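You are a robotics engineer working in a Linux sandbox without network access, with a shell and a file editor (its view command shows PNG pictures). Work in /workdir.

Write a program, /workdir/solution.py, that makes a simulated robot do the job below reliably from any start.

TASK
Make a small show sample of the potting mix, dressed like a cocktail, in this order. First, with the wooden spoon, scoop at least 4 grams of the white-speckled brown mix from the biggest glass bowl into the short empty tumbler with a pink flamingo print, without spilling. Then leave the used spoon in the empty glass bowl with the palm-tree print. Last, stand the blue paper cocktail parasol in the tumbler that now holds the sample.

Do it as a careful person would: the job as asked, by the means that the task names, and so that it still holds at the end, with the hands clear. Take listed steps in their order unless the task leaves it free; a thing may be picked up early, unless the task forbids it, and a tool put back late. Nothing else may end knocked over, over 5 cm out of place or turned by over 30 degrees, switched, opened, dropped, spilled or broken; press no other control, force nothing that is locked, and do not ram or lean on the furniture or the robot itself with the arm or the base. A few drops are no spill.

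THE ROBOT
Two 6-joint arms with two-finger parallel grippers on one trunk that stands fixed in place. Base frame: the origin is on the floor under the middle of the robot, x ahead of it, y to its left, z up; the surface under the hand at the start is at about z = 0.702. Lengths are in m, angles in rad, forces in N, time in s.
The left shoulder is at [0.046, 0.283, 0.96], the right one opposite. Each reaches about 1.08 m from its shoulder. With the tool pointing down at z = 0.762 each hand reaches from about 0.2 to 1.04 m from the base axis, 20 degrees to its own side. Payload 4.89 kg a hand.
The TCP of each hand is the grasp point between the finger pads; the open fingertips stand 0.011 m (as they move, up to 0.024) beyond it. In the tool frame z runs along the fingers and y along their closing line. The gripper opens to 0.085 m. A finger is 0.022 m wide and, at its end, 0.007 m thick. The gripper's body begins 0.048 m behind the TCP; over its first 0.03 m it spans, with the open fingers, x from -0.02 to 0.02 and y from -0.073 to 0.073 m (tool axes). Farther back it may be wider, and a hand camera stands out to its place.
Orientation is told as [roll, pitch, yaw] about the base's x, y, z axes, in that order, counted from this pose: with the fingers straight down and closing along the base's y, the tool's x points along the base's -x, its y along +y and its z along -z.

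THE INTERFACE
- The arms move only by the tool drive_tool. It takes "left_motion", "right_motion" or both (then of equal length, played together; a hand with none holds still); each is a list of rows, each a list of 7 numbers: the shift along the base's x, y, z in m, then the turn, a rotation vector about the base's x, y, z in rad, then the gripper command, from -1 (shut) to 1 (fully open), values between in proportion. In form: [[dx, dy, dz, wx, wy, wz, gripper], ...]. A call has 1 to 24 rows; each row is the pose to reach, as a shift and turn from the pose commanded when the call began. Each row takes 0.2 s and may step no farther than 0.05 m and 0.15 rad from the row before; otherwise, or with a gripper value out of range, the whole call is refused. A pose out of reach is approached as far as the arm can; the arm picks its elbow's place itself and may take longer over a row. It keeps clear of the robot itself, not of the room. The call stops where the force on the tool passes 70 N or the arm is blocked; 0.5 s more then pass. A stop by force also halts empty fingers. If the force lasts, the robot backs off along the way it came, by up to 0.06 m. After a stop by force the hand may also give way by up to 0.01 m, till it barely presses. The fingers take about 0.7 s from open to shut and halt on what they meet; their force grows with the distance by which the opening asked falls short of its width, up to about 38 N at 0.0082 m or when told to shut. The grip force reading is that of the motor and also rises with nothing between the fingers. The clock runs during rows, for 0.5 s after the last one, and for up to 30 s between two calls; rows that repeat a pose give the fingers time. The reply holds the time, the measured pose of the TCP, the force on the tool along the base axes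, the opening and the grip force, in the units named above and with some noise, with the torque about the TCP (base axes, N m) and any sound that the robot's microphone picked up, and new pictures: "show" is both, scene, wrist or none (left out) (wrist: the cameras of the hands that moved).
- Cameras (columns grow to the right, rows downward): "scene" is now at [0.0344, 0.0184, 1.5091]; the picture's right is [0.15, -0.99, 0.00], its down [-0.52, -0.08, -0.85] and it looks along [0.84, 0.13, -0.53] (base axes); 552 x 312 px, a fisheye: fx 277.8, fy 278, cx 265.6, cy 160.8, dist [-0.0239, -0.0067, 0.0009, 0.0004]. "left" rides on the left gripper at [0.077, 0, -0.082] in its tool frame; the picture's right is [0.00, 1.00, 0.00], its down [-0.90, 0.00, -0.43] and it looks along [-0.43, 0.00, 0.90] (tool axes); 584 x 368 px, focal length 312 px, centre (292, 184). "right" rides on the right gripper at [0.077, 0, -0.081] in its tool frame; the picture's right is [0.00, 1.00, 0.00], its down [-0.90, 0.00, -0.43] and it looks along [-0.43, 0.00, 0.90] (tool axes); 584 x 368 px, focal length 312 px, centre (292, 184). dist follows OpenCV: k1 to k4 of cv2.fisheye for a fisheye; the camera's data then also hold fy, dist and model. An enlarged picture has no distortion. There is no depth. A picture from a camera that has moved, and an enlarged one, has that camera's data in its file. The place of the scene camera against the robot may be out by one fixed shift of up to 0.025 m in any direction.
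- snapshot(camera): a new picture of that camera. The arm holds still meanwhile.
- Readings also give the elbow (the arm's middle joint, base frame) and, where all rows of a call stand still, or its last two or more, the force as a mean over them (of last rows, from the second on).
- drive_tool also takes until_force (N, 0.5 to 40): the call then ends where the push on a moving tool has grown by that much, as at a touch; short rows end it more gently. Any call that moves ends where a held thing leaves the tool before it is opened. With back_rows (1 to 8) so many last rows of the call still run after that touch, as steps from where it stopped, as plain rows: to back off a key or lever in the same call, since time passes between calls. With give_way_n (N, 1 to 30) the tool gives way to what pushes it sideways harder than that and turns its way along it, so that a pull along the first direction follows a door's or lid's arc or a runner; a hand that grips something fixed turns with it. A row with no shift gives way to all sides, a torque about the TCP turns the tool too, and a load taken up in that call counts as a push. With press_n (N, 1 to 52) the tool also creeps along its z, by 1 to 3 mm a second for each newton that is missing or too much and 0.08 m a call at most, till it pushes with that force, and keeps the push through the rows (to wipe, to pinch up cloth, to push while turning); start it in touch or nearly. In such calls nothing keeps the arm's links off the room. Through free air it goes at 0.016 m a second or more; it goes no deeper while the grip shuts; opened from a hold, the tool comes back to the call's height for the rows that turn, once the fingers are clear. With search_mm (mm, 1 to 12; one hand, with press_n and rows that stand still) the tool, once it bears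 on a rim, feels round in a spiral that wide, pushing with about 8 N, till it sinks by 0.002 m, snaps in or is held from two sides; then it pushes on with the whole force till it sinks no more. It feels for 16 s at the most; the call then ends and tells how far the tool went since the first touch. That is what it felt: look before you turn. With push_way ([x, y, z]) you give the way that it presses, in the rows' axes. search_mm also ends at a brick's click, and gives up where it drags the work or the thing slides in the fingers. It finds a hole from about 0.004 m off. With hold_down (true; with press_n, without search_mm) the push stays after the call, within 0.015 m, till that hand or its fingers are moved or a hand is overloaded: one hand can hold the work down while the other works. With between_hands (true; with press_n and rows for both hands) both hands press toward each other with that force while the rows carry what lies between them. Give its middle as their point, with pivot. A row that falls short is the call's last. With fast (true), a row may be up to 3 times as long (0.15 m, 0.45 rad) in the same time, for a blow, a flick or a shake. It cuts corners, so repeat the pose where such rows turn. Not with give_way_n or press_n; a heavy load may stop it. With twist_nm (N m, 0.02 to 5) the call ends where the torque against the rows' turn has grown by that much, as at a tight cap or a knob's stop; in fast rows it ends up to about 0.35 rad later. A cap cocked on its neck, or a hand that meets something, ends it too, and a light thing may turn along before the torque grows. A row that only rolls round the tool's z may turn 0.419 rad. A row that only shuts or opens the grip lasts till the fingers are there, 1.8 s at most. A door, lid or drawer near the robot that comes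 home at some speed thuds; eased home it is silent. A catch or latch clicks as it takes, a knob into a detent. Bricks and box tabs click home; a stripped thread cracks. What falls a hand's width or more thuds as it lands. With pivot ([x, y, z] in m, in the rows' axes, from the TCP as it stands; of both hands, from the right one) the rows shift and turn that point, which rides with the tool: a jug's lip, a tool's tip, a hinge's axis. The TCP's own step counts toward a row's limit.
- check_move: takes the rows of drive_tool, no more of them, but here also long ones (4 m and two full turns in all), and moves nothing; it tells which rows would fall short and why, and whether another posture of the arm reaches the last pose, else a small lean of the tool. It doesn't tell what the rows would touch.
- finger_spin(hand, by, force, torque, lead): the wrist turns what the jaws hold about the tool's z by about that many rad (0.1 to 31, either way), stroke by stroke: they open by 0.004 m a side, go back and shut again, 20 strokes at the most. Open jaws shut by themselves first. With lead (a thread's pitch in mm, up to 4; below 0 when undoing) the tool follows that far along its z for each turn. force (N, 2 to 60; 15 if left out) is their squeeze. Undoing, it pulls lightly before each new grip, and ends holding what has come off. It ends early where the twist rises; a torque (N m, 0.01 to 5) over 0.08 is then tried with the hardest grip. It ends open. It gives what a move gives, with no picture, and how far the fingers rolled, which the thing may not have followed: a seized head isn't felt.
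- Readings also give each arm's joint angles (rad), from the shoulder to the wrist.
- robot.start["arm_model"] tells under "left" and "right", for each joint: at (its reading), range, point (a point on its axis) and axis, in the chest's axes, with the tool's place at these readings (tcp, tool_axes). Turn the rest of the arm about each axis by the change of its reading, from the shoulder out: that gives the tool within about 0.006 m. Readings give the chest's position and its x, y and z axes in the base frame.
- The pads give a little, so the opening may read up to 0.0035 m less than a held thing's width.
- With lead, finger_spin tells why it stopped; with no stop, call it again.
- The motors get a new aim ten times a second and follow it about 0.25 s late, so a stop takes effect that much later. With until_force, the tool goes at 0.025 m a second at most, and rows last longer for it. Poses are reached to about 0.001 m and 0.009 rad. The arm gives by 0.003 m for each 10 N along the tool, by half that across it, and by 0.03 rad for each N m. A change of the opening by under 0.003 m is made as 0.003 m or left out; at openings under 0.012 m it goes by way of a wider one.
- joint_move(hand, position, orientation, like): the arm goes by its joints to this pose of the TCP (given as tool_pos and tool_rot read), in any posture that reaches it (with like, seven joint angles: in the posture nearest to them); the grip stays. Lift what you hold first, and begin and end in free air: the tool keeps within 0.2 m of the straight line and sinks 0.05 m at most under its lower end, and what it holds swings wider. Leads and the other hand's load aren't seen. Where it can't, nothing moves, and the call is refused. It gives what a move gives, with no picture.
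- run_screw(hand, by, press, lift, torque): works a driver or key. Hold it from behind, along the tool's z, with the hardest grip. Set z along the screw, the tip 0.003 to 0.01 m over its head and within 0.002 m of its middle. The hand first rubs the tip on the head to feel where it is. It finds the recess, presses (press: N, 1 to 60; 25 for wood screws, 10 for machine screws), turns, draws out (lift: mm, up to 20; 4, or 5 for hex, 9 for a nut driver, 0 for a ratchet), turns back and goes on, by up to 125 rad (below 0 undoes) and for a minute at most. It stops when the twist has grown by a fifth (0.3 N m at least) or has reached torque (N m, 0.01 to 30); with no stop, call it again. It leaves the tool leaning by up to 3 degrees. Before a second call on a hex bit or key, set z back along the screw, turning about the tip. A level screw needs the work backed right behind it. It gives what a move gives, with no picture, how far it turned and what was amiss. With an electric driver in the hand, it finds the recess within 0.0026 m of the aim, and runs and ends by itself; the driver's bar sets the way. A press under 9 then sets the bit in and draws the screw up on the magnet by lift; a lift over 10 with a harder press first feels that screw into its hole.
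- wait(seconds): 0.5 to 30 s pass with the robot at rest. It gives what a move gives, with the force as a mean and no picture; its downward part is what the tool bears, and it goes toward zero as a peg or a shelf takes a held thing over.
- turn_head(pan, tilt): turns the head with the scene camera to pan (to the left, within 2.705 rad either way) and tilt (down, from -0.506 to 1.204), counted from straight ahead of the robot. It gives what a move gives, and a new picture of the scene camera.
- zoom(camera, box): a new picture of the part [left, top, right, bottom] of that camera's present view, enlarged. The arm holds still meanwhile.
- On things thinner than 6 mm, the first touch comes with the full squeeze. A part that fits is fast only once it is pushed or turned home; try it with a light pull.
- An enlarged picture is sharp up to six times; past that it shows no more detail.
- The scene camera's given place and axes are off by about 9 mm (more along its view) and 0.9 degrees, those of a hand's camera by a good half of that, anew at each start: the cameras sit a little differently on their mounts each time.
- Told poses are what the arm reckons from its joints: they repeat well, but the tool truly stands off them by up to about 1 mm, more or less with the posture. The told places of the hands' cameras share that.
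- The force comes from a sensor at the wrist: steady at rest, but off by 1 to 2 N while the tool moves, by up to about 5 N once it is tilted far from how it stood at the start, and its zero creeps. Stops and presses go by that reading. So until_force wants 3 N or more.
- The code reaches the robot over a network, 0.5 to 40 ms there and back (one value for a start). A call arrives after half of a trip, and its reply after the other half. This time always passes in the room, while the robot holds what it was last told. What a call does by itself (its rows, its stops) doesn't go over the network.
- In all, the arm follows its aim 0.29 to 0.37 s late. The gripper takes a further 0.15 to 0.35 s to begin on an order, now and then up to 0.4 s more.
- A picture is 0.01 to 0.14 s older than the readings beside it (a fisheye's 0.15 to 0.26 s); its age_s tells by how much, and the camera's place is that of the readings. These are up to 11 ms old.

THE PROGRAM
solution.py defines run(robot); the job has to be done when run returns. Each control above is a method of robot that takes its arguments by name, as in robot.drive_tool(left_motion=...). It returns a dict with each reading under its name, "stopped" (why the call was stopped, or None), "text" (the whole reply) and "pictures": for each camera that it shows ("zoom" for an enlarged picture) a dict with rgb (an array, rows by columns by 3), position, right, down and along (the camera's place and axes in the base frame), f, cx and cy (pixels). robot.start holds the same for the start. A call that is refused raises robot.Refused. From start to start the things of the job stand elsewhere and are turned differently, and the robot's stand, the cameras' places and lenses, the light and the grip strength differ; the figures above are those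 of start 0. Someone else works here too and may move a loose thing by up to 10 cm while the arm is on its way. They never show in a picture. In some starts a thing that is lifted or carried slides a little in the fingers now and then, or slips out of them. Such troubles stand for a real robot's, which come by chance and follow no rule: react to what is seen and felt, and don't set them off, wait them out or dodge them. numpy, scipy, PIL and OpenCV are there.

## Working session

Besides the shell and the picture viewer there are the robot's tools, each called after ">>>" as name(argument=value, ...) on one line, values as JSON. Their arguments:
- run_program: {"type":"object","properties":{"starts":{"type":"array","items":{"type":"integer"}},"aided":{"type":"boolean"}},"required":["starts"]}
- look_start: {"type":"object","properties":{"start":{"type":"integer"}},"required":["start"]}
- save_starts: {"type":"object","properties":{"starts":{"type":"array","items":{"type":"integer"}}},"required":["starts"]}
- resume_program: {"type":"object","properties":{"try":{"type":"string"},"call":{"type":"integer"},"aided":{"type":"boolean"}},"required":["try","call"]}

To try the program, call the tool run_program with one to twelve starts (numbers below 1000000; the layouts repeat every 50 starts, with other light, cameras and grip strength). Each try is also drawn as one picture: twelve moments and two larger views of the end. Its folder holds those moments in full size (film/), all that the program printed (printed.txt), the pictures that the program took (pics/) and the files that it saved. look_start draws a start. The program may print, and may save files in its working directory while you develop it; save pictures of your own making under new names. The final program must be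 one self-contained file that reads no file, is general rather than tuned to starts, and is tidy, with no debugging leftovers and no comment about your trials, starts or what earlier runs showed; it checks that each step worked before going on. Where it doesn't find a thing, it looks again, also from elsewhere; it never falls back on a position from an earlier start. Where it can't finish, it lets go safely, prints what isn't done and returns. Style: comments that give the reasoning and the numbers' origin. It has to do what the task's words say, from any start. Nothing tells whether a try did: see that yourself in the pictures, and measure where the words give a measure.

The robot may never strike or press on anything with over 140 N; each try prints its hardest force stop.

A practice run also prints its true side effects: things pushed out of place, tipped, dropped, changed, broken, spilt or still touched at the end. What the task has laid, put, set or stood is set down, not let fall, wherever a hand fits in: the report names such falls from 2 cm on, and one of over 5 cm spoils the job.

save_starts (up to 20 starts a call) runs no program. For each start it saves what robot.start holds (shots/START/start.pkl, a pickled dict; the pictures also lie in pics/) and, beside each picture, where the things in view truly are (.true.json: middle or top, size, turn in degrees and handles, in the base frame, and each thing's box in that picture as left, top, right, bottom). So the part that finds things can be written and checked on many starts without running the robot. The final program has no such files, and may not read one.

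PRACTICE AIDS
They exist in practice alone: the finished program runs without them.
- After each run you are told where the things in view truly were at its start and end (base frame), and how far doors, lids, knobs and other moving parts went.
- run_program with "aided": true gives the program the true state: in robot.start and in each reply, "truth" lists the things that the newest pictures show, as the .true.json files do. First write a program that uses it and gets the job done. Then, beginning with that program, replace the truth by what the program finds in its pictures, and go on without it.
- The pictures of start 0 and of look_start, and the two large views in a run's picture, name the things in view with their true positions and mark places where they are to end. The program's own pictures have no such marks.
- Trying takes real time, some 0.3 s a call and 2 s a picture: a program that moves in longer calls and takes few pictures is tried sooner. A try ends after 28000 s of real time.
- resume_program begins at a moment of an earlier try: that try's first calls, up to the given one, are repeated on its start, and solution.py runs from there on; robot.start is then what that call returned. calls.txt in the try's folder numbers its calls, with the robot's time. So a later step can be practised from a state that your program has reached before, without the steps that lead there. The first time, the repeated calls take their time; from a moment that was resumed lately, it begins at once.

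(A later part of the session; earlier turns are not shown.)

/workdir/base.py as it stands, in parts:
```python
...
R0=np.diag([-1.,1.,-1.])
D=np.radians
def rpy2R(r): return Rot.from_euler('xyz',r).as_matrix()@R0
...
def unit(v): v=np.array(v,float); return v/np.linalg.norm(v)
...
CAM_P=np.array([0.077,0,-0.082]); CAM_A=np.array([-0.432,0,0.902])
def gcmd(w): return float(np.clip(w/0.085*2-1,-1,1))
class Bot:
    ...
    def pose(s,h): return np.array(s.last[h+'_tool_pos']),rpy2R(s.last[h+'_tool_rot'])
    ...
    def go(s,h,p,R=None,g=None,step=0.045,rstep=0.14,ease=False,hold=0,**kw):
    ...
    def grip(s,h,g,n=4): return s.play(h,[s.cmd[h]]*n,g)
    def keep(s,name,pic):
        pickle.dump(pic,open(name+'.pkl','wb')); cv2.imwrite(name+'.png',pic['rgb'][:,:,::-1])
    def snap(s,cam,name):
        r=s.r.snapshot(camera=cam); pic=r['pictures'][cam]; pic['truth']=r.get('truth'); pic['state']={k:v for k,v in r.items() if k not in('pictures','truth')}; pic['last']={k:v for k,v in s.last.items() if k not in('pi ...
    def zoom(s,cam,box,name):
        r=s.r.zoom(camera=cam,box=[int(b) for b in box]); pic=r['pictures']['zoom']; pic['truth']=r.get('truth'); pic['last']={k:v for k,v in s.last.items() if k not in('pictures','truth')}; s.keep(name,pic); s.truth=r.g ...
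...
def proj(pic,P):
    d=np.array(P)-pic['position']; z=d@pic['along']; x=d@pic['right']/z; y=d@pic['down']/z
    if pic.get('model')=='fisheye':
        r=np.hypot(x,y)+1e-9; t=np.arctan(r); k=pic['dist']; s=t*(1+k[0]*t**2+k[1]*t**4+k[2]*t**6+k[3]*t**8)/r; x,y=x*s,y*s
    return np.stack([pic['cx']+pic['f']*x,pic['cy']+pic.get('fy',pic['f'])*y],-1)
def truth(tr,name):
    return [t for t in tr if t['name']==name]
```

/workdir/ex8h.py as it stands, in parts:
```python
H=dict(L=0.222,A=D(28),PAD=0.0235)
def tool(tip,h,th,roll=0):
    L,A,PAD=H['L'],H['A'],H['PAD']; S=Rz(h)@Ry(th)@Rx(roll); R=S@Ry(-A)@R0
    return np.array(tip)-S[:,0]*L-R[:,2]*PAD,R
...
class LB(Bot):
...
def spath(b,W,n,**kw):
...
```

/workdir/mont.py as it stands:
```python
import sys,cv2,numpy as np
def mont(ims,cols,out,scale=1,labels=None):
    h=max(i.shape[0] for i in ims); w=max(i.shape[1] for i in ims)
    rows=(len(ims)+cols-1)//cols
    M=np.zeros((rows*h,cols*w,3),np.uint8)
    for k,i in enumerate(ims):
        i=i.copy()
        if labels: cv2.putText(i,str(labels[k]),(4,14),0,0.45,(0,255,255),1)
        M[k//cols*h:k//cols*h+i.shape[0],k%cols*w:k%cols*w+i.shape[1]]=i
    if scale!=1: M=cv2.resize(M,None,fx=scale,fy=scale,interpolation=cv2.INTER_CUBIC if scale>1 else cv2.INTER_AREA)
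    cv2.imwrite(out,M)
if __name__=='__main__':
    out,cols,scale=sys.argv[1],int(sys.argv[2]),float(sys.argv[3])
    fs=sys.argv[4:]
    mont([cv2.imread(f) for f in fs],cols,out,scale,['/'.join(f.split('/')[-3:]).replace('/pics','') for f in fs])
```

View /workdir/view/a.png

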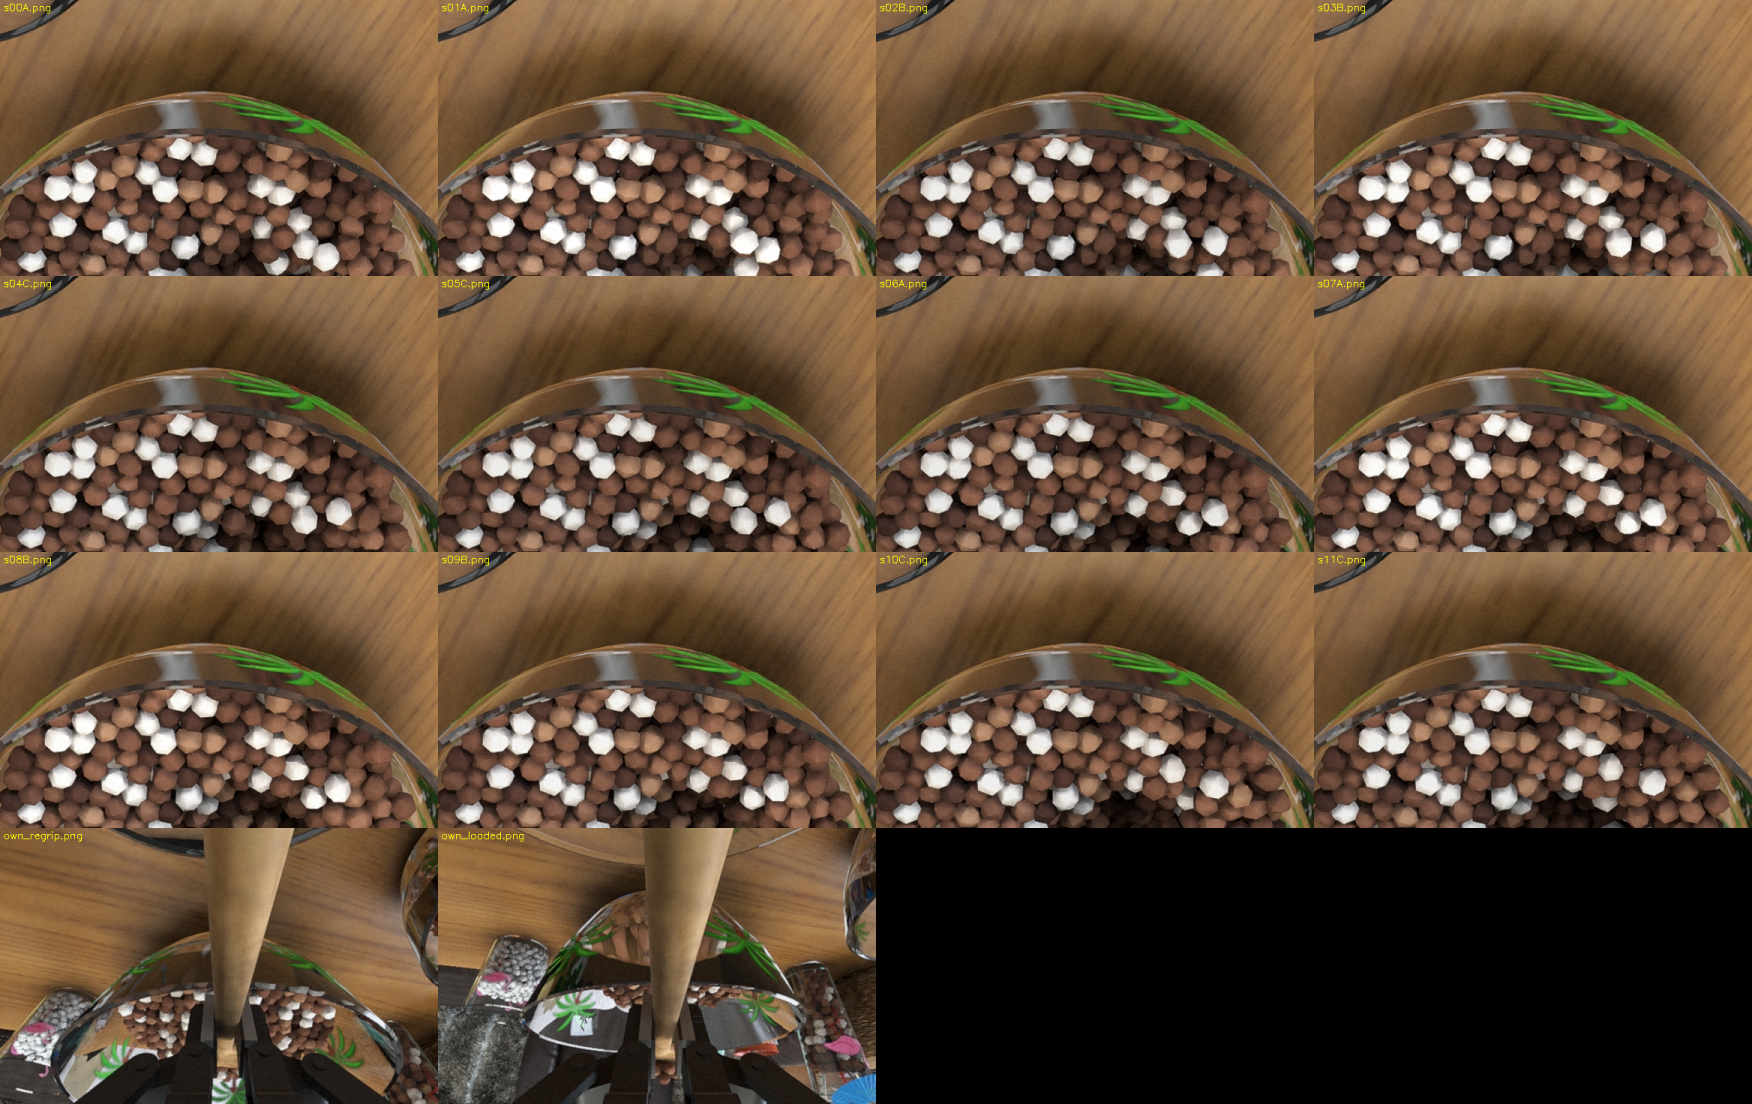

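```bash
cd /workdir && cat > ex13.py <<'E'
def campic(b,cam):
    if cam=='scene': return b.head
    p,R=b.pose(cam); q=dict(b.r.start['pictures'][cam]); q.update(position=p+R@CAM_P,right=R[:,1],along=R@CAM_A,down=np.cross(R@CAM_A,R[:,1])); return q
def zat(b,cam,P,half,name):
    q=campic(b,cam); c=proj(q,np.array(P,float)); s=q['f']*half/np.linalg.norm(P-np.array(q['position'])); h,w=q['rgb'].shape[:2]
    box=np.clip([c[0]-s,c[1]-s,c[0]+s,c[1]+s],0,[w,h,w,h])
    tr=b.last['truth']; pic=b.zoom(cam,box,name); pic['all']=tr; pic['H']=dict(H); b.keep(name,pic); return pic
def all_truth(b):
    b.last=dict(b.last); r=b.r.snapshot(camera='scene'); b.last['truth']=r['truth']
def run(robot):
    b=LB(robot); b.pos={}; b.log=lambda:None
    def cam(h,c,rpy):
        R=rpy2R(rpy); b.go(h,np.array(c)-R@CAM_P,R)
    b.go('left',[0.40,0.45,1.12],R0); b.go('right',[0.40,-0.45,1.12],R0)
    b.last=robot.turn_head(pan=0,tilt=0.85); b.head=b.last['pictures']['scene']; b.head['truth']=b.last['truth']; b.keep('head',b.head)
    K={}
    def get(n):
        for t in (b.last.get('truth') or [])+(getattr(b,'truth',None) or [])*0:
            if not(t['name']=='flamingo tumbler' and t['centre'][0]>0.8): K[t['name']]=t
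        return np.array(K[n]['centre'])
    g=lambda n:get(n)*[1,1,0]
    TN,MN,BN,SN,PN='flamingo tumbler','medium palm-print bowl','big palm-print bowl','wooden spoon','paper cocktail parasol'
    zat(b,'scene',np.array([0.45,-0.05,0.74]),0.27,'hnear'); zat(b,'scene',np.array([0.8,-0.02,0.76]),0.3,'hfar')
    cam('right',[0.38,-0.10,1.22],[0,0.25,0]); b.snap('right','v1')
    cam('right',[0.64,-0.08,1.22],[0,-0.05,0]); b.snap('right','v2')
    cam('right',g(BN)+[-0.16,0,1.08],[0,0,0]); b.snap('right','cB')
    cam('right',g(MN)+[-0.07,0,1.08],[0,0.15,0]); b.snap('right','cM')
    cam('right',g(TN)+[-0.02,0,1.05],[0,0.25,0]); b.snap('right','cT')
    cam('right',g(SN)+[-0.03,0,1.06],[0,0.25,0]); b.snap('right','cS')
    H.update(L=0.222,A=D(28),PAD=0.0235)
    for k in range(3):
        c=get(SN); h=D(K[SN]['yaw']); u=np.array([np.cos(h),np.sin(h),0]); tip=np.array([*c[:2],0.708])+u*0.1495
        p,R=tool(tip,h,0)
        b.go('right',p+[0,0,0.16],R,g=gcmd(0.028)); b.snap('right','s1')
        b.go('right',p+[0,0,0.085]); b.snap('right','s2'); zat(b,'scene',get(SN),0.22,'hs2')
        if np.linalg.norm(get(SN)-c)>0.003: continue
        b.go('right',p+[0,0,0.018],step=0.02); b.snap('right','s3')
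        if np.linalg.norm(get(SN)-c)<0.003: break
        b.go('right',p+[0,0,0.16])
    b.go('right',p); b.grip('right',-1); b.go('right',p+[0,0,0.2],step=0.03); b.snap('right','lifted'); all_truth(b)
    def frame():
        B=g(BN); hd=np.degrees(np.arctan2(B[1]+0.283,B[0]-0.046))+5; u=np.array([np.cos(D(hd)),np.sin(D(hd)),0])
        return B,hd,u,lambda r,z,th,ro=0:[*(B+u*r+[0,0,z]),hd,th,ro]
    B,hd,u,w=frame(); b.go('right',*tool(B+u*0.05+[0,0,0.90],D(hd),0)); zat(b,'scene',B+[0,0,0.8],0.16,'hB'); b.snap('right','oB')
    B,hd,u,w=frame(); spath(b,[w(0.05,0.90,0),w(0.055,0.80,15),w(0.055,0.762,20)],14)
    b.grip('right',gcmd(0.03)); b.go('right',b.cmd['right'][0]+[0,0,0.03]); H.update(L=0.145,A=D(36),PAD=0.008)
    p,R=tool(B+u*0.055+[0,0,0.759],D(hd),D(21))
    b.go('right',p-R[:,2]*0.04,R); b.snap('right','oL'); zat(b,'scene',B+[0,0,0.8],0.16,'hL'); b.go('right',p,R,step=0.02); b.grip('right',-1)
    spath(b,[w(0.055,0.759,21),w(0.04,0.80,28),w(-0.003,0.795,40)],10)
    W=[(-0.003,0.795,40),(-0.003,0.778,40),(0.027,0.746,36),(0.048,0.741,31),(0.064,0.751,24),(0.07,0.772,17),(0.062,0.80,8),(0.05,0.83,0)]
    spath(b,[w(*q) for q in W],36); zat(b,'scene',B+u*0.02+[0,0,0.83],0.08,'hload0')
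    spath(b,[w(0.05,0.83,0),w(0.05,0.83,5,18),w(0.05,0.83,5,-18),w(0.05,0.83,0)],20); zat(b,'scene',B+u*0.02+[0,0,0.83],0.08,'hload1'); all_truth(b)
    T=g(TN); v=np.array([np.cos(D(120)),np.sin(D(120)),0]); tumb=lambda r,z,th:[*(T+v*r+[0,0,0.787+z]),120,th,0]
    spath(b,[w(0.05,0.83,0),w(0.03,0.86,-3)],4); spath(b,[w(0.03,0.86,-3),tumb(-0.05,0.06,-3)],24); zat(b,'scene',T+[0,0,0.77],0.13,'hT0'); T=g(TN)
    spath(b,[tumb(-0.05,0.06,-3),tumb(0.028,0.04,0),tumb(0.028,0.018,3)],10); zat(b,'scene',T-v*0.03+[0,0,0.78],0.10,'hT1'); b.snap('right','oT1')
    W=[tumb(0.028,0.018,3),tumb(0.024,0.0,20),tumb(0.018,-0.01,30),tumb(0.014,-0.018,40),tumb(0.010,-0.024,50),tumb(0.006,-0.028,60),tumb(0.001,-0.03,70),tumb(-0.004,-0.032,82)]
    spath(b,W,48); zat(b,'scene',T+[0,0,0.78],0.08,'hT2')
    spath(b,[W[-1],tumb(-0.006,0.02,80),tumb(0.025,0.03,20)],16); zat(b,'scene',T+[0,0,0.78],0.08,'hT3'); b.snap('right','oT3'); all_truth(b)
    M=g(MN); hm=25; um=np.array([np.cos(D(hm)),np.sin(D(hm)),0]); m=lambda r,z,th:[*(M+um*r+[0,0,z]),hm,th,0]
    spath(b,[tumb(0.025,0.03,20),tumb(0.025,0.07,25)],4); spath(b,[tumb(0.025,0.07,25),m(0.03,0.83,36)],16); zat(b,'scene',T+[0,0,0.74],0.07,'hcnt'); zat(b,'scene',M+[0,0,0.77],0.14,'hM'); b.snap('right','oM'); M=g(MN)
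    spath(b,[m(0.03,0.83,36),m(0.045,0.74,36),m(0.047,0.716,36)],14); print('rel',get(SN),K[SN]['tilt'],b.last['right_contact_force'])
    b.grip('right',gcmd(0.028)); print('rest',get(SN),K[SN]['tilt'],g(MN)-M); b.go('right',b.cmd['right'][0]+[0,0,0.12]); b.go('right',[0.40,-0.45,1.12],R0,g=1); zat(b,'scene',M+[-0.04,0,0.77],0.18,'hM2')
    R=rpy2R([0,0.3,0]); b.go('left',T+[0,0,0.73]-R@(CAM_P+CAM_A*0.27),R); b.snap('left','cnt'); zat(b,'left',T+[0,0,0.72],0.05,'cntz')
    cam('left',[0.66,0.17,1.2],[0,-0.1,0]); b.snap('left','v3'); P=get(PN)
    ax=unit([-0.465,-0.04,0.884]); R=rpy2R([0,-D(28),0])
    for k in range(3):
        P=get(PN); Kn=P+ax*0.05
        b.go('left',Kn-R[:,2]*0.13,R,g=gcmd(0.02)); b.snap('left','k0'); zat(b,'left',Kn,0.045,'k0z')
        b.go('left',Kn-R[:,2]*(0.024+0.015),step=0.02); zat(b,'left',Kn,0.04,'k1z')
        if np.linalg.norm(get(PN)-P)<0.002: break
    b.go('left',Kn-R[:,2]*(0.024-0.0065),step=0.005); zat(b,'left',Kn,0.04,'k2z'); b.grip('left',-1); b.snap('left','k3')
    b.go('left',b.cmd['left'][0]-R[:,2]*0.115,step=0.02); b.snap('left','k4'); all_truth(b); T=g(TN)
    b.go('left',T+[0,0,0.94],R0); b.snap('left','k5'); zat(b,'scene',T+[0,0,0.82],0.12,'hk5'); T=g(TN)
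    b.go('left',T+[0,0,0.712+0.1+0.0175+0.005],step=0.02); b.grip('left',gcmd(0.03)); b.go('left',T+[-0.0,0,0.97]); b.snap('left','k9'); b.go('left',[0.40,0.45,1.12],R0,g=1); zat(b,'scene',T+[0,0,0.76],0.12,'hk9')
    robot.turn_head(pan=2.5,tilt=-0.4)
E
cat base.py ex8h.py ex13.py > solution.py
```

```text
(no output)
```

>>> run_program(starts=[3,9,60,111], aided=true)

```text
start 3: the program ran to its end; ended at 143 s after 110 calls; force stops 0; side effects: none; picture: runs/019_start3/film.png
truly, at the start (base frame, m): wooden spoon middle [0.421, -0.089, 0.71], turned 93.0 degrees; big palm-print bowl middle [0.85, -0.106, 0.758], turned -90.0 degrees; flamingo tumbler middle [0.283, -0.039, 0.745], turned -2.0 degrees; medium palm-print bowl middle [0.625, -0.175, 0.742], turned -85.0 degrees; paper cocktail parasol middle [0.871, 0.119, 0.83], turned -85.0 degrees; small flamingo bowl middle [0.66, 0.195, 0.738], turned -35.0 degrees; palm-print tumbler middle [0.69, 0.335, 0.745], turned 0.0 degrees; plain glass tumbler middle [0.565, 0.325, 0.745], turned -20.0 degrees; flamingo stirrer middle [0.888, 0.129, 0.808], turned -89.0 degrees; potted tradescantia middle [0.859, 0.259, 0.863], turned -90.0 degrees; spotted paper straw middle [0.892, 0.115, 0.825], turned -88.0 degrees; flour scoop middle [0.515, 0.13, 0.723], turned -86.0 degrees; small palm-print bowl middle [0.675, 0.025, 0.738], turned -70.0 degrees; tall flamingo glass middle [0.879, 0.12, 0.782], turned -90.0 degrees; small nursery pot middle [0.545, -0.42, 0.744], turned -90.0 degrees; potted climbing plant middle [0.74, -0.37, 0.815], turned -90.0 degrees
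truly, at the end (base frame, m): wooden spoon middle [0.555, -0.208, 0.788], turned 25.0 degrees; big palm-print bowl middle [0.85, -0.106, 0.758], turned -90.0 degrees; flamingo tumbler middle [0.283, -0.039, 0.745], turned -2.0 degrees; medium palm-print bowl middle [0.625, -0.175, 0.742], turned -85.0 degrees; paper cocktail parasol middle [0.283, -0.039, 0.761], turned -85.0 degrees; small nursery pot middle [0.545, -0.42, 0.744], turned -90.0 degrees; plain glass tumbler middle [0.565, 0.325, 0.745], turned -20.0 degrees
truly, parts that move: pull-out reading board slides from 0 (shut) to 150 (open) mm: 150 at the start, 150 to 150 on the way, 150 at the end; left table drawer slides from 0 (shut) to 300 (open) mm: 0 at the start, 0 to 0 on the way, 0 at the end
rel [ 0.558 -0.207  0.804] 35 [0.2, 0.3, 0.2]
rest [ 0.555 -0.208  0.788] 34 [0. 0. 0.]

start 9: the program crashed; ended at 29 s after 27 calls; force stops 0; side effects: none; picture: runs/019_start9/film.png
truly, at the start (base frame, m): wooden spoon middle [0.545, -0.065, 0.71], turned 88.0 degrees; big palm-print bowl middle [0.9, -0.006, 0.758], turned -90.0 degrees; flamingo tumbler middle [0.4, 0.021, 0.745], turned 151.0 degrees; medium palm-print bowl middle [0.675, -0.075, 0.742], turned -85.0 degrees; paper cocktail parasol middle [0.921, 0.219, 0.83], turned -85.0 degrees; potted climbing plant middle [0.79, -0.27, 0.815], turned -90.0 degrees; palm-print tumbler middle [0.74, 0.435, 0.745], turned 0.0 degrees; small flamingo bowl middle [0.71, 0.295, 0.738], turned -35.0 degrees; plain glass tumbler middle [0.615, 0.425, 0.745], turned -20.0 degrees; small nursery pot middle [0.595, -0.32, 0.744], turned -90.0 degrees; potted tradescantia middle [0.909, 0.358, 0.863], turned -90.0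 degrees; flamingo stirrer middle [0.938, 0.229, 0.808], turned -89.0 degrees; flour scoop middle [0.565, 0.23, 0.723], turned -86.0 degrees; tall flamingo glass middle [0.929, 0.22, 0.782], turned -90.0 degrees; small palm-print bowl middle [0.725, 0.125, 0.738], turned -70.0 degrees; kitchen scale middle [0.635, -0.525, 0.711], turned -90.0 degrees
truly, at the end (base frame, m): wooden spoon middle [0.546, -0.067, 0.71], turned 88.0 degrees; big palm-print bowl middle [0.9, -0.006, 0.758], turned -90.0 degrees; flamingo tumbler middle [0.4, 0.021, 0.745], turned 151.0 degrees; medium palm-print bowl middle [0.675, -0.075, 0.742], turned -85.0 degrees; paper cocktail parasol middle [0.921, 0.219, 0.83], turned -85.0 degrees; small nursery pot middle [0.595, -0.32, 0.744], turned -90.0 degrees; potted climbing plant middle [0.79, -0.27, 0.815], turned -90.0 degrees; small palm-print bowl middle [0.725, 0.125, 0.738], turned -70.0 degrees; left table drawer middle [0.455, 0.107, 0.597], slid to 0.0 (shut 0.0, open 0.3); flour scoop middle [0.565, 0.23, 0.723], turned -86.0 degrees; kitchen scale middle [0.635, -0.525, 0.711], turned -90.0 degrees; right table drawer middle [0.455, -0.488, 0.597], slid to 0.0 (shut 0.0, open 0.3); plain glass tumbler middle [0.615, 0.425, 0.745], turned -20.0 degrees; flamingo tumbler middle [0.979, -0.16, 0.745], turned -90.0 degrees
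truly, parts that move: left table drawer slides from 0 (shut) to 300 (open) mm: 0 at the start, 0 to 0 on the way, 0 at the end; right table drawer slides from 0 (shut) to 300 (open) mm: 0 at the start, 0 to 0 on the way, 0 at the end
STOP stopped in row 4 (right hand): the held thing left the tool; the commanded pose is now the measured one []
Traceback (most recent call last):
  File "solution.py", line 133, in run
    b.go('right',p); b.grip('right',-1); b.go('right',p+[0,0,0.2],step=0.03); b.snap('right','lifted'); all_truth(b)
                                         ~~~~^^^^^^^^^^^^^^^^^^^^^^^^^^^^^^^
  File "solution.py", line 41, in go
    return s.play(h,[(p0+d*k,Rot.from_rotvec(w*k).as_matrix()@Ra) for k in u],g,**kw)
           ~~~~~~^^^^^^^^^^^^^^^^^^^^^^^^^^^^^^^^^^^^^^^^^^^^^^^^^^^^^^^^^^^^^^^^^^^^
  File "solution.py", line 71, in play
    if s.last['stopped'] and 'left the tool' in s.last['stopped']: raise Lost()
                                                                   ^^^^^^^^^^^^
<run_path>.Lost

start 60: the program ran to its end; ended at 140 s after 107 calls; force stops 0; side effects: none; picture: runs/019_start60/film.png
truly, at the start (base frame, m): wooden spoon middle [0.495, -0.115, 0.71], turned 88.0 degrees; big palm-print bowl middle [0.85, -0.056, 0.758], turned -90.0 degrees; flamingo tumbler middle [0.402, 0.018, 0.745], turned -31.0 degrees; medium palm-print bowl middle [0.625, -0.125, 0.742], turned -85.0 degrees; paper cocktail parasol middle [0.871, 0.169, 0.83], turned -85.0 degrees; potted climbing plant middle [0.74, -0.32, 0.815], turned -90.0 degrees; small nursery pot middle [0.545, -0.37, 0.744], turned -90.0 degrees; flour scoop middle [0.515, 0.18, 0.723], turned -86.0 degrees; small flamingo bowl middle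 [0.66, 0.245, 0.738], turned -35.0 degrees; plain glass tumbler middle [0.565, 0.375, 0.745], turned -20.0 degrees; small palm-print bowl middle [0.675, 0.075, 0.738], turned -70.0 degrees; palm-print tumbler middle [0.69, 0.385, 0.745], turned 0.0 degrees; kitchen scale middle [0.585, -0.575, 0.711], turned -90.0 degrees; spotted paper straw middle [0.892, 0.165, 0.825], turned -88.0 degrees
truly, at the end (base frame, m): wooden spoon middle [0.556, -0.158, 0.788], turned 26.0 degrees; big palm-print bowl middle [0.85, -0.056, 0.758], turned -90.0 degrees; flamingo tumbler middle [0.402, 0.018, 0.745], turned -31.0 degrees; medium palm-print bowl middle [0.625, -0.125, 0.742], turned -85.0 degrees; paper cocktail parasol middle [0.401, 0.014, 0.761], turned -84.0 degrees; small nursery pot middle [0.545, -0.37, 0.744], turned -90.0 degrees; plain glass tumbler middle [0.565, 0.375, 0.745], turned -20.0 degrees; kitchen scale tare button middle [0.499, -0.63, 0.721], slid to -0.0 (shut 0.0, open 0.002)
truly, parts that move: kitchen scale tare button slides from 0 (shut) to 2 (open) mm: -0 at the start, -0 to -0 on the way, -0 at the end; left table drawer slides from 0 (shut) to 300 (open) mm: 0 at the start, 0 to 0 on the way, 0 at the end; pull-out reading board slides from 0 (shut) to 150 (open) mm: 150 at the start, 150 to 150 on the way, 150 at the end
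rel [ 0.552 -0.159  0.807] 35 [0.3, -0.1, 0.2]
rest [ 0.556 -0.158  0.788] 30 [0. 0. 0.]

start 111: the program ran to its end; ended at 139 s after 107 calls; force stops 0; side effects: none; picture: runs/019_start111/film.png
truly, at the start (base frame, m): wooden spoon middle [0.495, -0.115, 0.71], turned 88.0 degrees; big palm-print bowl middle [0.85, -0.056, 0.758], turned -90.0 degrees; flamingo tumbler middle [0.284, 0.03, 0.745], turned -90.0 degrees; medium palm-print bowl middle [0.625, -0.125, 0.742], turned -85.0 degrees; paper cocktail parasol middle [0.871, 0.169, 0.83], turned -85.0 degrees; potted climbing plant middle [0.74, -0.32, 0.815], turned -90.0 degrees; small nursery pot middle [0.545, -0.37, 0.744], turned -90.0 degrees; plain glass tumbler middle [0.565, 0.375, 0.745], turned -20.0 degrees; small flamingo bowl middle [0.66, 0.245, 0.738], turned -35.0 degrees; palm-print tumbler middle [0.69, 0.385, 0.745], turned 0.0 degrees; flamingo stirrer middle [0.888, 0.179, 0.808], turned -89.0 degrees; potted tradescantia middle [0.859, 0.309, 0.863], turned -90.0 degrees; spotted paper straw middle [0.892, 0.165, 0.825], turned -88.0 degrees; flour scoop middle [0.515, 0.18, 0.723], turned -86.0 degrees; flamingo tumbler middle [0.929, -0.21, 0.745], turned -90.0 degrees; kitchen scale middle [0.585, -0.575, 0.711], turned -90.0 degrees
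truly, at the end (base frame, m): wooden spoon middle [0.555, -0.158, 0.788], turned 25.0 degrees; big palm-print bowl middle [0.85, -0.056, 0.758], turned -90.0 degrees; flamingo tumbler middle [0.284, 0.03, 0.745], turned -90.0 degrees; medium palm-print bowl middle [0.625, -0.125, 0.742], turned -85.0 degrees; paper cocktail parasol middle [0.271, 0.023, 0.756], turned -84.0 degrees; small nursery pot middle [0.545, -0.37, 0.744], turned -90.0 degrees; plain glass tumbler middle [0.565, 0.375, 0.745], turned -20.0 degrees; kitchen scale tare button middle [0.499, -0.63, 0.721], slid to -0.0 (shut 0.0, open 0.002)
truly, parts that move: left table drawer slides from 0 (shut) to 300 (open) mm: 0 at the start, 0 to 0 on the way, 0 at the end; pull-out reading board slides from 0 (shut) to 150 (open) mm: 150 at the start, 150 to 150 on the way, 150 at the end; kitchen scale tare button slides from 0 (shut) to 2 (open) mm: -0 at the start, -0 to -0 on the way, -0 at the end
rel [ 0.558 -0.157  0.805] 35 [0.1, 0.3, -0.1]
rest [ 0.555 -0.158  0.788] 33 [0. 0. 0.]
```

```bash
cd /workdir/runs/019_start60 && python3 ../../mont.py ../../view/a.png 5 0.66 hnear.png hfar.png hs2.png hB.png hL.png hload0.png hload1.png hT0.png hT1.png hT2.png hT3.png hcnt.png hM.png hk5.png hk9.png; cd ..; python3 ../mont.py ../view/b.png 4 0.7 019_start3/{hload1,hT1,hT3,cntz}.png 019_start111/{hload1,hT1,hT3,cntz}.png
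```

```text
(no output)
```

View /workdir/view/a.png

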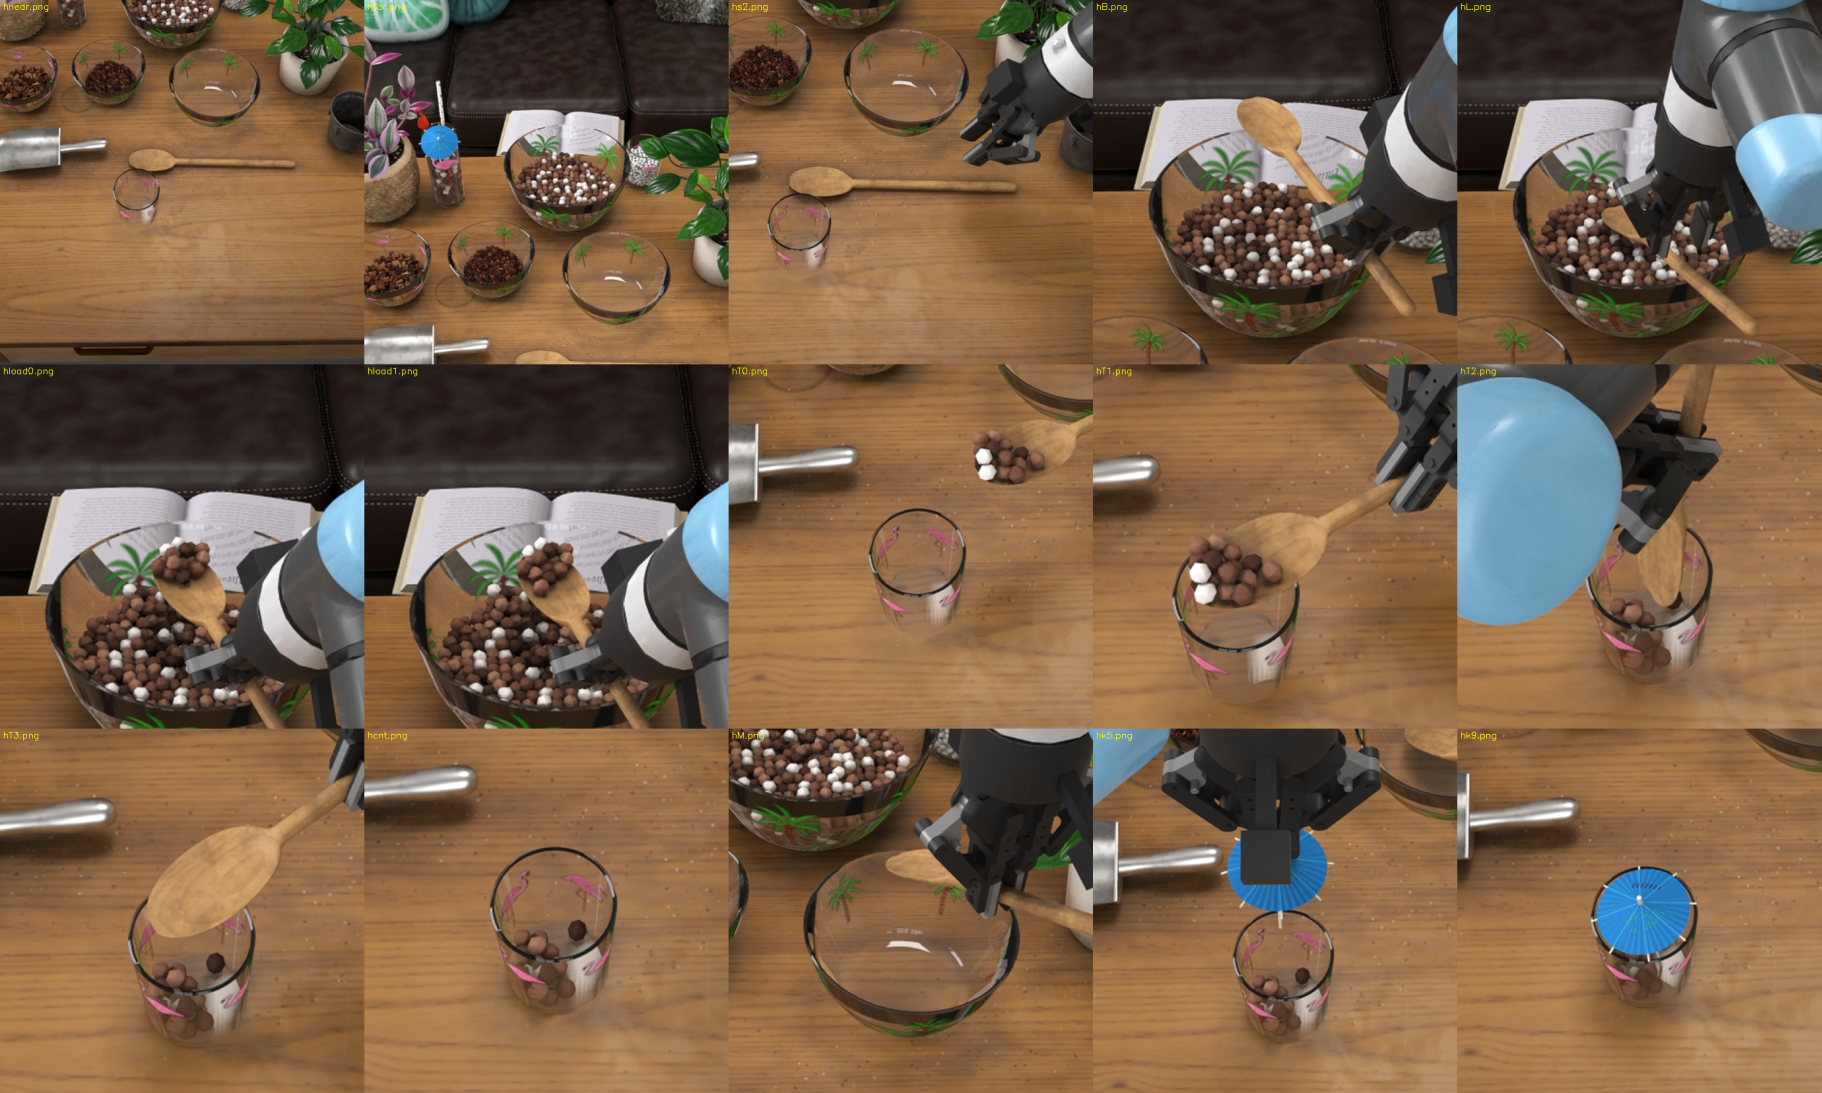

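View /workdir/view/b.png

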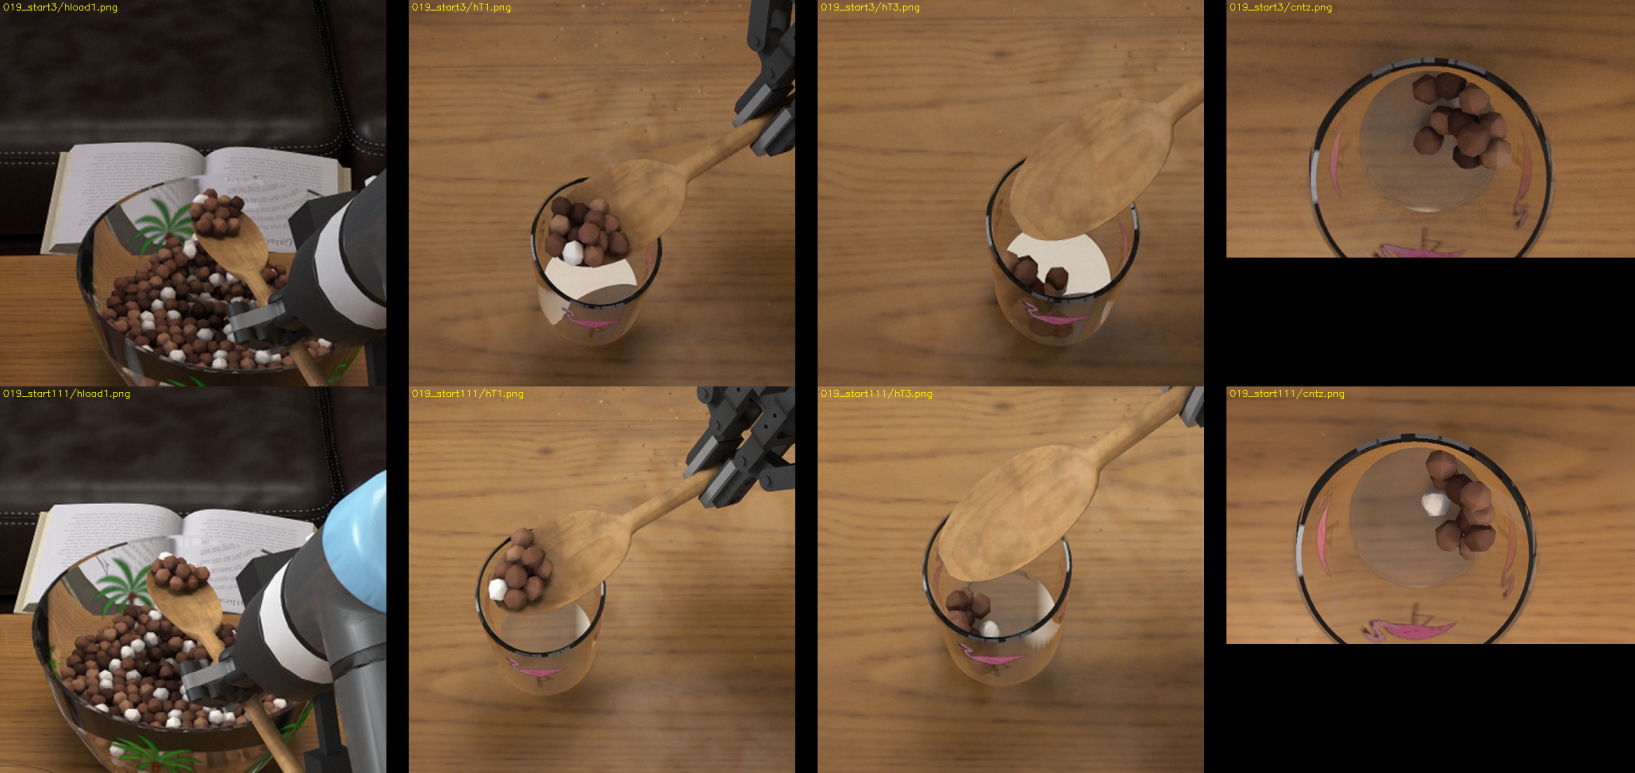

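```bash
cd /workdir && tail -26 runs/019_start60/calls.txt | tr '\n' ';' && cat > ex14.py <<'E'
def run(robot):
    b=Bot(robot); b.g['left']=gcmd(0.02)
    r=robot.snapshot(camera='left'); PN='paper cocktail parasol'
    ax=unit([-0.465,-0.04,0.884]); R=b.cmd['left'][1]; P0=np.array(truth(r['truth'],PN)[0]['centre']); K=P0+ax*0.05
    def st(tag):
        t=truth(b.last['truth'],PN)[0]; p,Rr=b.pose('left'); print(tag,np.round(Rr.T@(np.array(t['centre'])-p)*1000,1),np.round((np.array(t['centre'])-P0)*1000),t['tilt'],t['yaw'],b.last['left_contact_force'],b.last['left_opening'])
    for d in (0.0065,0.008,0.0095,0.011):
        b.go('left',K-R[:,2]*(0.024-d),step=0.005,hold=2); st('open %.4f'%d); b.grip('left',-1); st(' shut'); b.zoom('left',[242,190,342,270],'d%d'%(d*1e4))
        b.go('left',K-R[:,2]*(0.024-d+0.012),step=0.004); st(' up'); b.go('left',K-R[:,2]*(0.024-0.0065),step=0.004)
        b.grip('left',gcmd(0.02)); st(' released'); K=np.array(truth(b.last['truth'],PN)[0]['centre'])+ax*0.05
    robot.turn_head(pan=2.5,tilt=-0.4)
E
cat base.py ex14.py > solution.py
```

```text
82 112.7 s snapshot;83 112.7 s zoom;84 115.4 s drive_tool;85 115.5 s snapshot;86 117.7 s drive_tool;87 117.7 s snapshot;88 117.8 s zoom;89 119.5 s drive_tool;90 119.5 s zoom;91 121.3 s drive_tool;92 121.3 s zoom;93 123.5 s drive_tool;94 123.5 s snapshot;95 125.4 s drive_tool;96 125.4 s snapshot;97 125.5 s snapshot;98 128.2 s drive_tool;99 128.2 s snapshot;100 128.3 s zoom;101 130.2 s drive_tool;102 132.4 s drive_tool;103 133.9 s drive_tool;104 133.9 s snapshot;105 136.8 s drive_tool;106 136.9 s zoom;107 139.6 s turn_head;
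```

>>> resume_program(try="019_start60", call=90, aided=true)

```text
start 60: the program ran to its end; ended at 156 s after 26 calls; force stops 0; side effects: none; picture: runs/020_start60/film.png
truly, at the start (base frame, m): wooden spoon middle [0.495, -0.115, 0.71], turned 88.0 degrees; big palm-print bowl middle [0.85, -0.056, 0.758], turned -90.0 degrees; flamingo tumbler middle [0.402, 0.018, 0.745], turned -31.0 degrees; medium palm-print bowl middle [0.625, -0.125, 0.742], turned -85.0 degrees; paper cocktail parasol middle [0.871, 0.169, 0.83], turned -85.0 degrees; potted climbing plant middle [0.74, -0.32, 0.815], turned -90.0 degrees; small nursery pot middle [0.545, -0.37, 0.744], turned -90.0 degrees; flour scoop middle [0.515, 0.18, 0.723], turned -86.0 degrees; small flamingo bowl middle [0.66, 0.245, 0.738], turned -35.0 degrees; plain glass tumbler middle [0.565, 0.375, 0.745], turned -20.0 degrees; small palm-print bowl middle [0.675, 0.075, 0.738], turned -70.0 degrees; palm-print tumbler middle [0.69, 0.385, 0.745], turned 0.0 degrees; kitchen scale middle [0.585, -0.575, 0.711], turned -90.0 degrees; spotted paper straw middle [0.892, 0.165, 0.825], turned -88.0 degrees
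truly, at the end (base frame, m): wooden spoon middle [0.556, -0.158, 0.788], turned 26.0 degrees; big palm-print bowl middle [0.85, -0.056, 0.758], turned -90.0 degrees; flamingo tumbler middle [0.402, 0.018, 0.745], turned -31.0 degrees; medium palm-print bowl middle [0.625, -0.125, 0.742], turned -85.0 degrees; paper cocktail parasol middle [0.87, 0.168, 0.831], turned -86.0 degrees; flamingo stirrer middle [0.886, 0.179, 0.808], turned -86.0 degrees; spotted paper straw middle [0.89, 0.163, 0.826], turned -88.0 degrees; tall flamingo glass middle [0.879, 0.171, 0.782], turned -91.0 degrees; potted tradescantia middle [0.859, 0.309, 0.863], turned -90.0 degrees; small palm-print bowl middle [0.675, 0.075, 0.738], turned -70.0 degrees; open plant book middle [1.107, -0.058, 0.682], turned -97.0 degrees; small nursery pot middle [0.545, -0.37, 0.744], turned -90.0 degrees; flamingo tumbler middle [0.929, -0.21, 0.745], turned -90.0 degrees; kitchen scale tare button middle [0.499, -0.63, 0.721], slid to -0.0 (shut 0.0, open 0.002)
truly, parts that move: kitchen scale tare button slides from 0 (shut) to 2 (open) mm: -0 at the start, -0 to -0 on the way, -0 at the end; left table drawer slides from 0 (shut) to 300 (open) mm: 0 at the start, 0 to 0 on the way, 0 at the end
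open 0.0065 [-0.   1.7 67.2] [0. 0. 0.] 28 -85.0 [0.8, 2.1, -0.4] 0.0201
 shut [-0.5  1.5 66.8] [0. 0. 1.] 29 -86.0 [0.3, 2.5, 0.6] 0.0037
 up [-0.5  0.1 66.8] [-5. -2. 11.] 29 -86.0 [1.1, 2.3, -1.5] 0.0031
 released [ 1.   1.7 66.1] [-1. -1.  1.] 26 -83.0 [0.8, 2.2, -0.3] 0.0201
open 0.0080 [ 0.3  2.2 65.6] [-1. -1.  1.] 26 -83.0 [0.6, 2.4, -0.2] 0.0201
 shut [-0.5  2.2 66.6] [ 0. -1.  1.] 27 -84.0 [-0.4, 2.5, 1.2] 0.0037
 up [-0.3 -0.4 67.3] [-5. -3. 10.] 26 -85.0 [1.3, 2.2, -1.2] 0.0037
 released [ 0.1  1.6 67.2] [-1. -1.  1.] 26 -83.0 [0.6, 2.6, -0.6] 0.0201
open 0.0095 [-0.1  1.7 64.1] [-1. -1.  1.] 26 -83.0 [1.0, 2.4, -0.3] 0.0201
 shut [-0.9  3.5 67.4] [1. 1. 0.] 27 -82.0 [-0.1, 2.3, 1.9] 0.0037
 up [-1.2  0.6 67. ] [-4. -2.  9.] 27 -84.0 [1.4, 2.3, -1.3] 0.0031
 released [ 0.1  1.6 66.6] [-1. -1.  1.] 26 -85.0 [0.5, 2.3, -1.1] 0.0201
open 0.0110 [-0.2  2.6 64.6] [0. 0. 0.] 27 -84.0 [-0.5, 2.5, 0.7] 0.0201
 shut [-1.3  2.6 66.5] [2. 0. 1.] 27 -85.0 [-1.7, 2.3, 5.0] 0.0037
 up [-1.2  0.5 67. ] [-3. -2.  8.] 27 -86.0 [1.0, 2.2, -1.7] 0.0037
 released [ 0.2  1.5 66.3] [-1. -1.  2.] 26 -86.0 [0.4, 2.1, -0.2] 0.0201
```

```bash
cd /workdir && cat > t.py <<'E'
import pickle,numpy as np,cv2
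from base import *
from mont import mont
ims=[]
for f in ['runs/019_start60/cS.pkl','runs/019_start111/cS.pkl','runs/019_start60/hs2.pkl']:
    p=pickle.load(open(f,'rb')); t=truth(p['truth'],'wooden spoon')[0]; h=D(t['yaw']); u=np.array([np.cos(h),np.sin(h),0]); v=np.array([-u[1],u[0],0])
    a,b=np.meshgrid(np.arange(-0.17,0.17,0.0002),np.arange(-0.04,0.04,0.0002))
    P=np.array([*t['centre'][:2],0.71])+a[...,None]*u+b[...,None]*v
    uv=proj(p,P).astype(np.float32)-0.5; im=cv2.remap(p['rgb'][:,:,::-1].copy(),uv[...,0],uv[...,1],cv2.INTER_CUBIC)
    for k in range(0,im.shape[1],50): cv2.line(im,(k,0),(k,12 if k%250 else 24),(255,255,255),1)
    for k in range(0,im.shape[0],50): cv2.line(im,(0,k),(12,k),(255,255,255),1)
    ims.append(im); print({k:v for k,v in p.items() if k in('f','cx','cy','age_s')})
# finger silhouettes
for r in ['019_start60']:
    S=[pickle.load(open(f'runs/{r}/{n}.pkl','rb'))['rgb'].astype(np.float32) for n in('cB','cM','cT','cS')]
    m=np.max([(s[...,0]-s[...,2])/(s[...,0]+s[...,2]+30) for s in S],0)
    a=cv2.cvtColor(np.uint8(np.clip(m*500,0,255)),cv2.COLOR_GRAY2BGR)[200:,90:500]; c=np.uint8(np.clip(S[2][200:,90:500,::-1]*1.6,0,255))
    ims.append(cv2.resize(np.hstack([a,c]),None,fx=2.07,fy=2.07,interpolation=cv2.INTER_CUBIC))
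mont(ims,1,'view/a.png')
E
python3 t.py
```

```text
{'f': 311.6, 'cx': 292.0, 'cy': 184.0, 'age_s': 0.035}
{'f': 311.6, 'cx': 292.0, 'cy': 184.0, 'age_s': 0.032}
{'f': 1032.4, 'cx': 129.2, 'cy': 89.1, 'age_s': 0.194}
```

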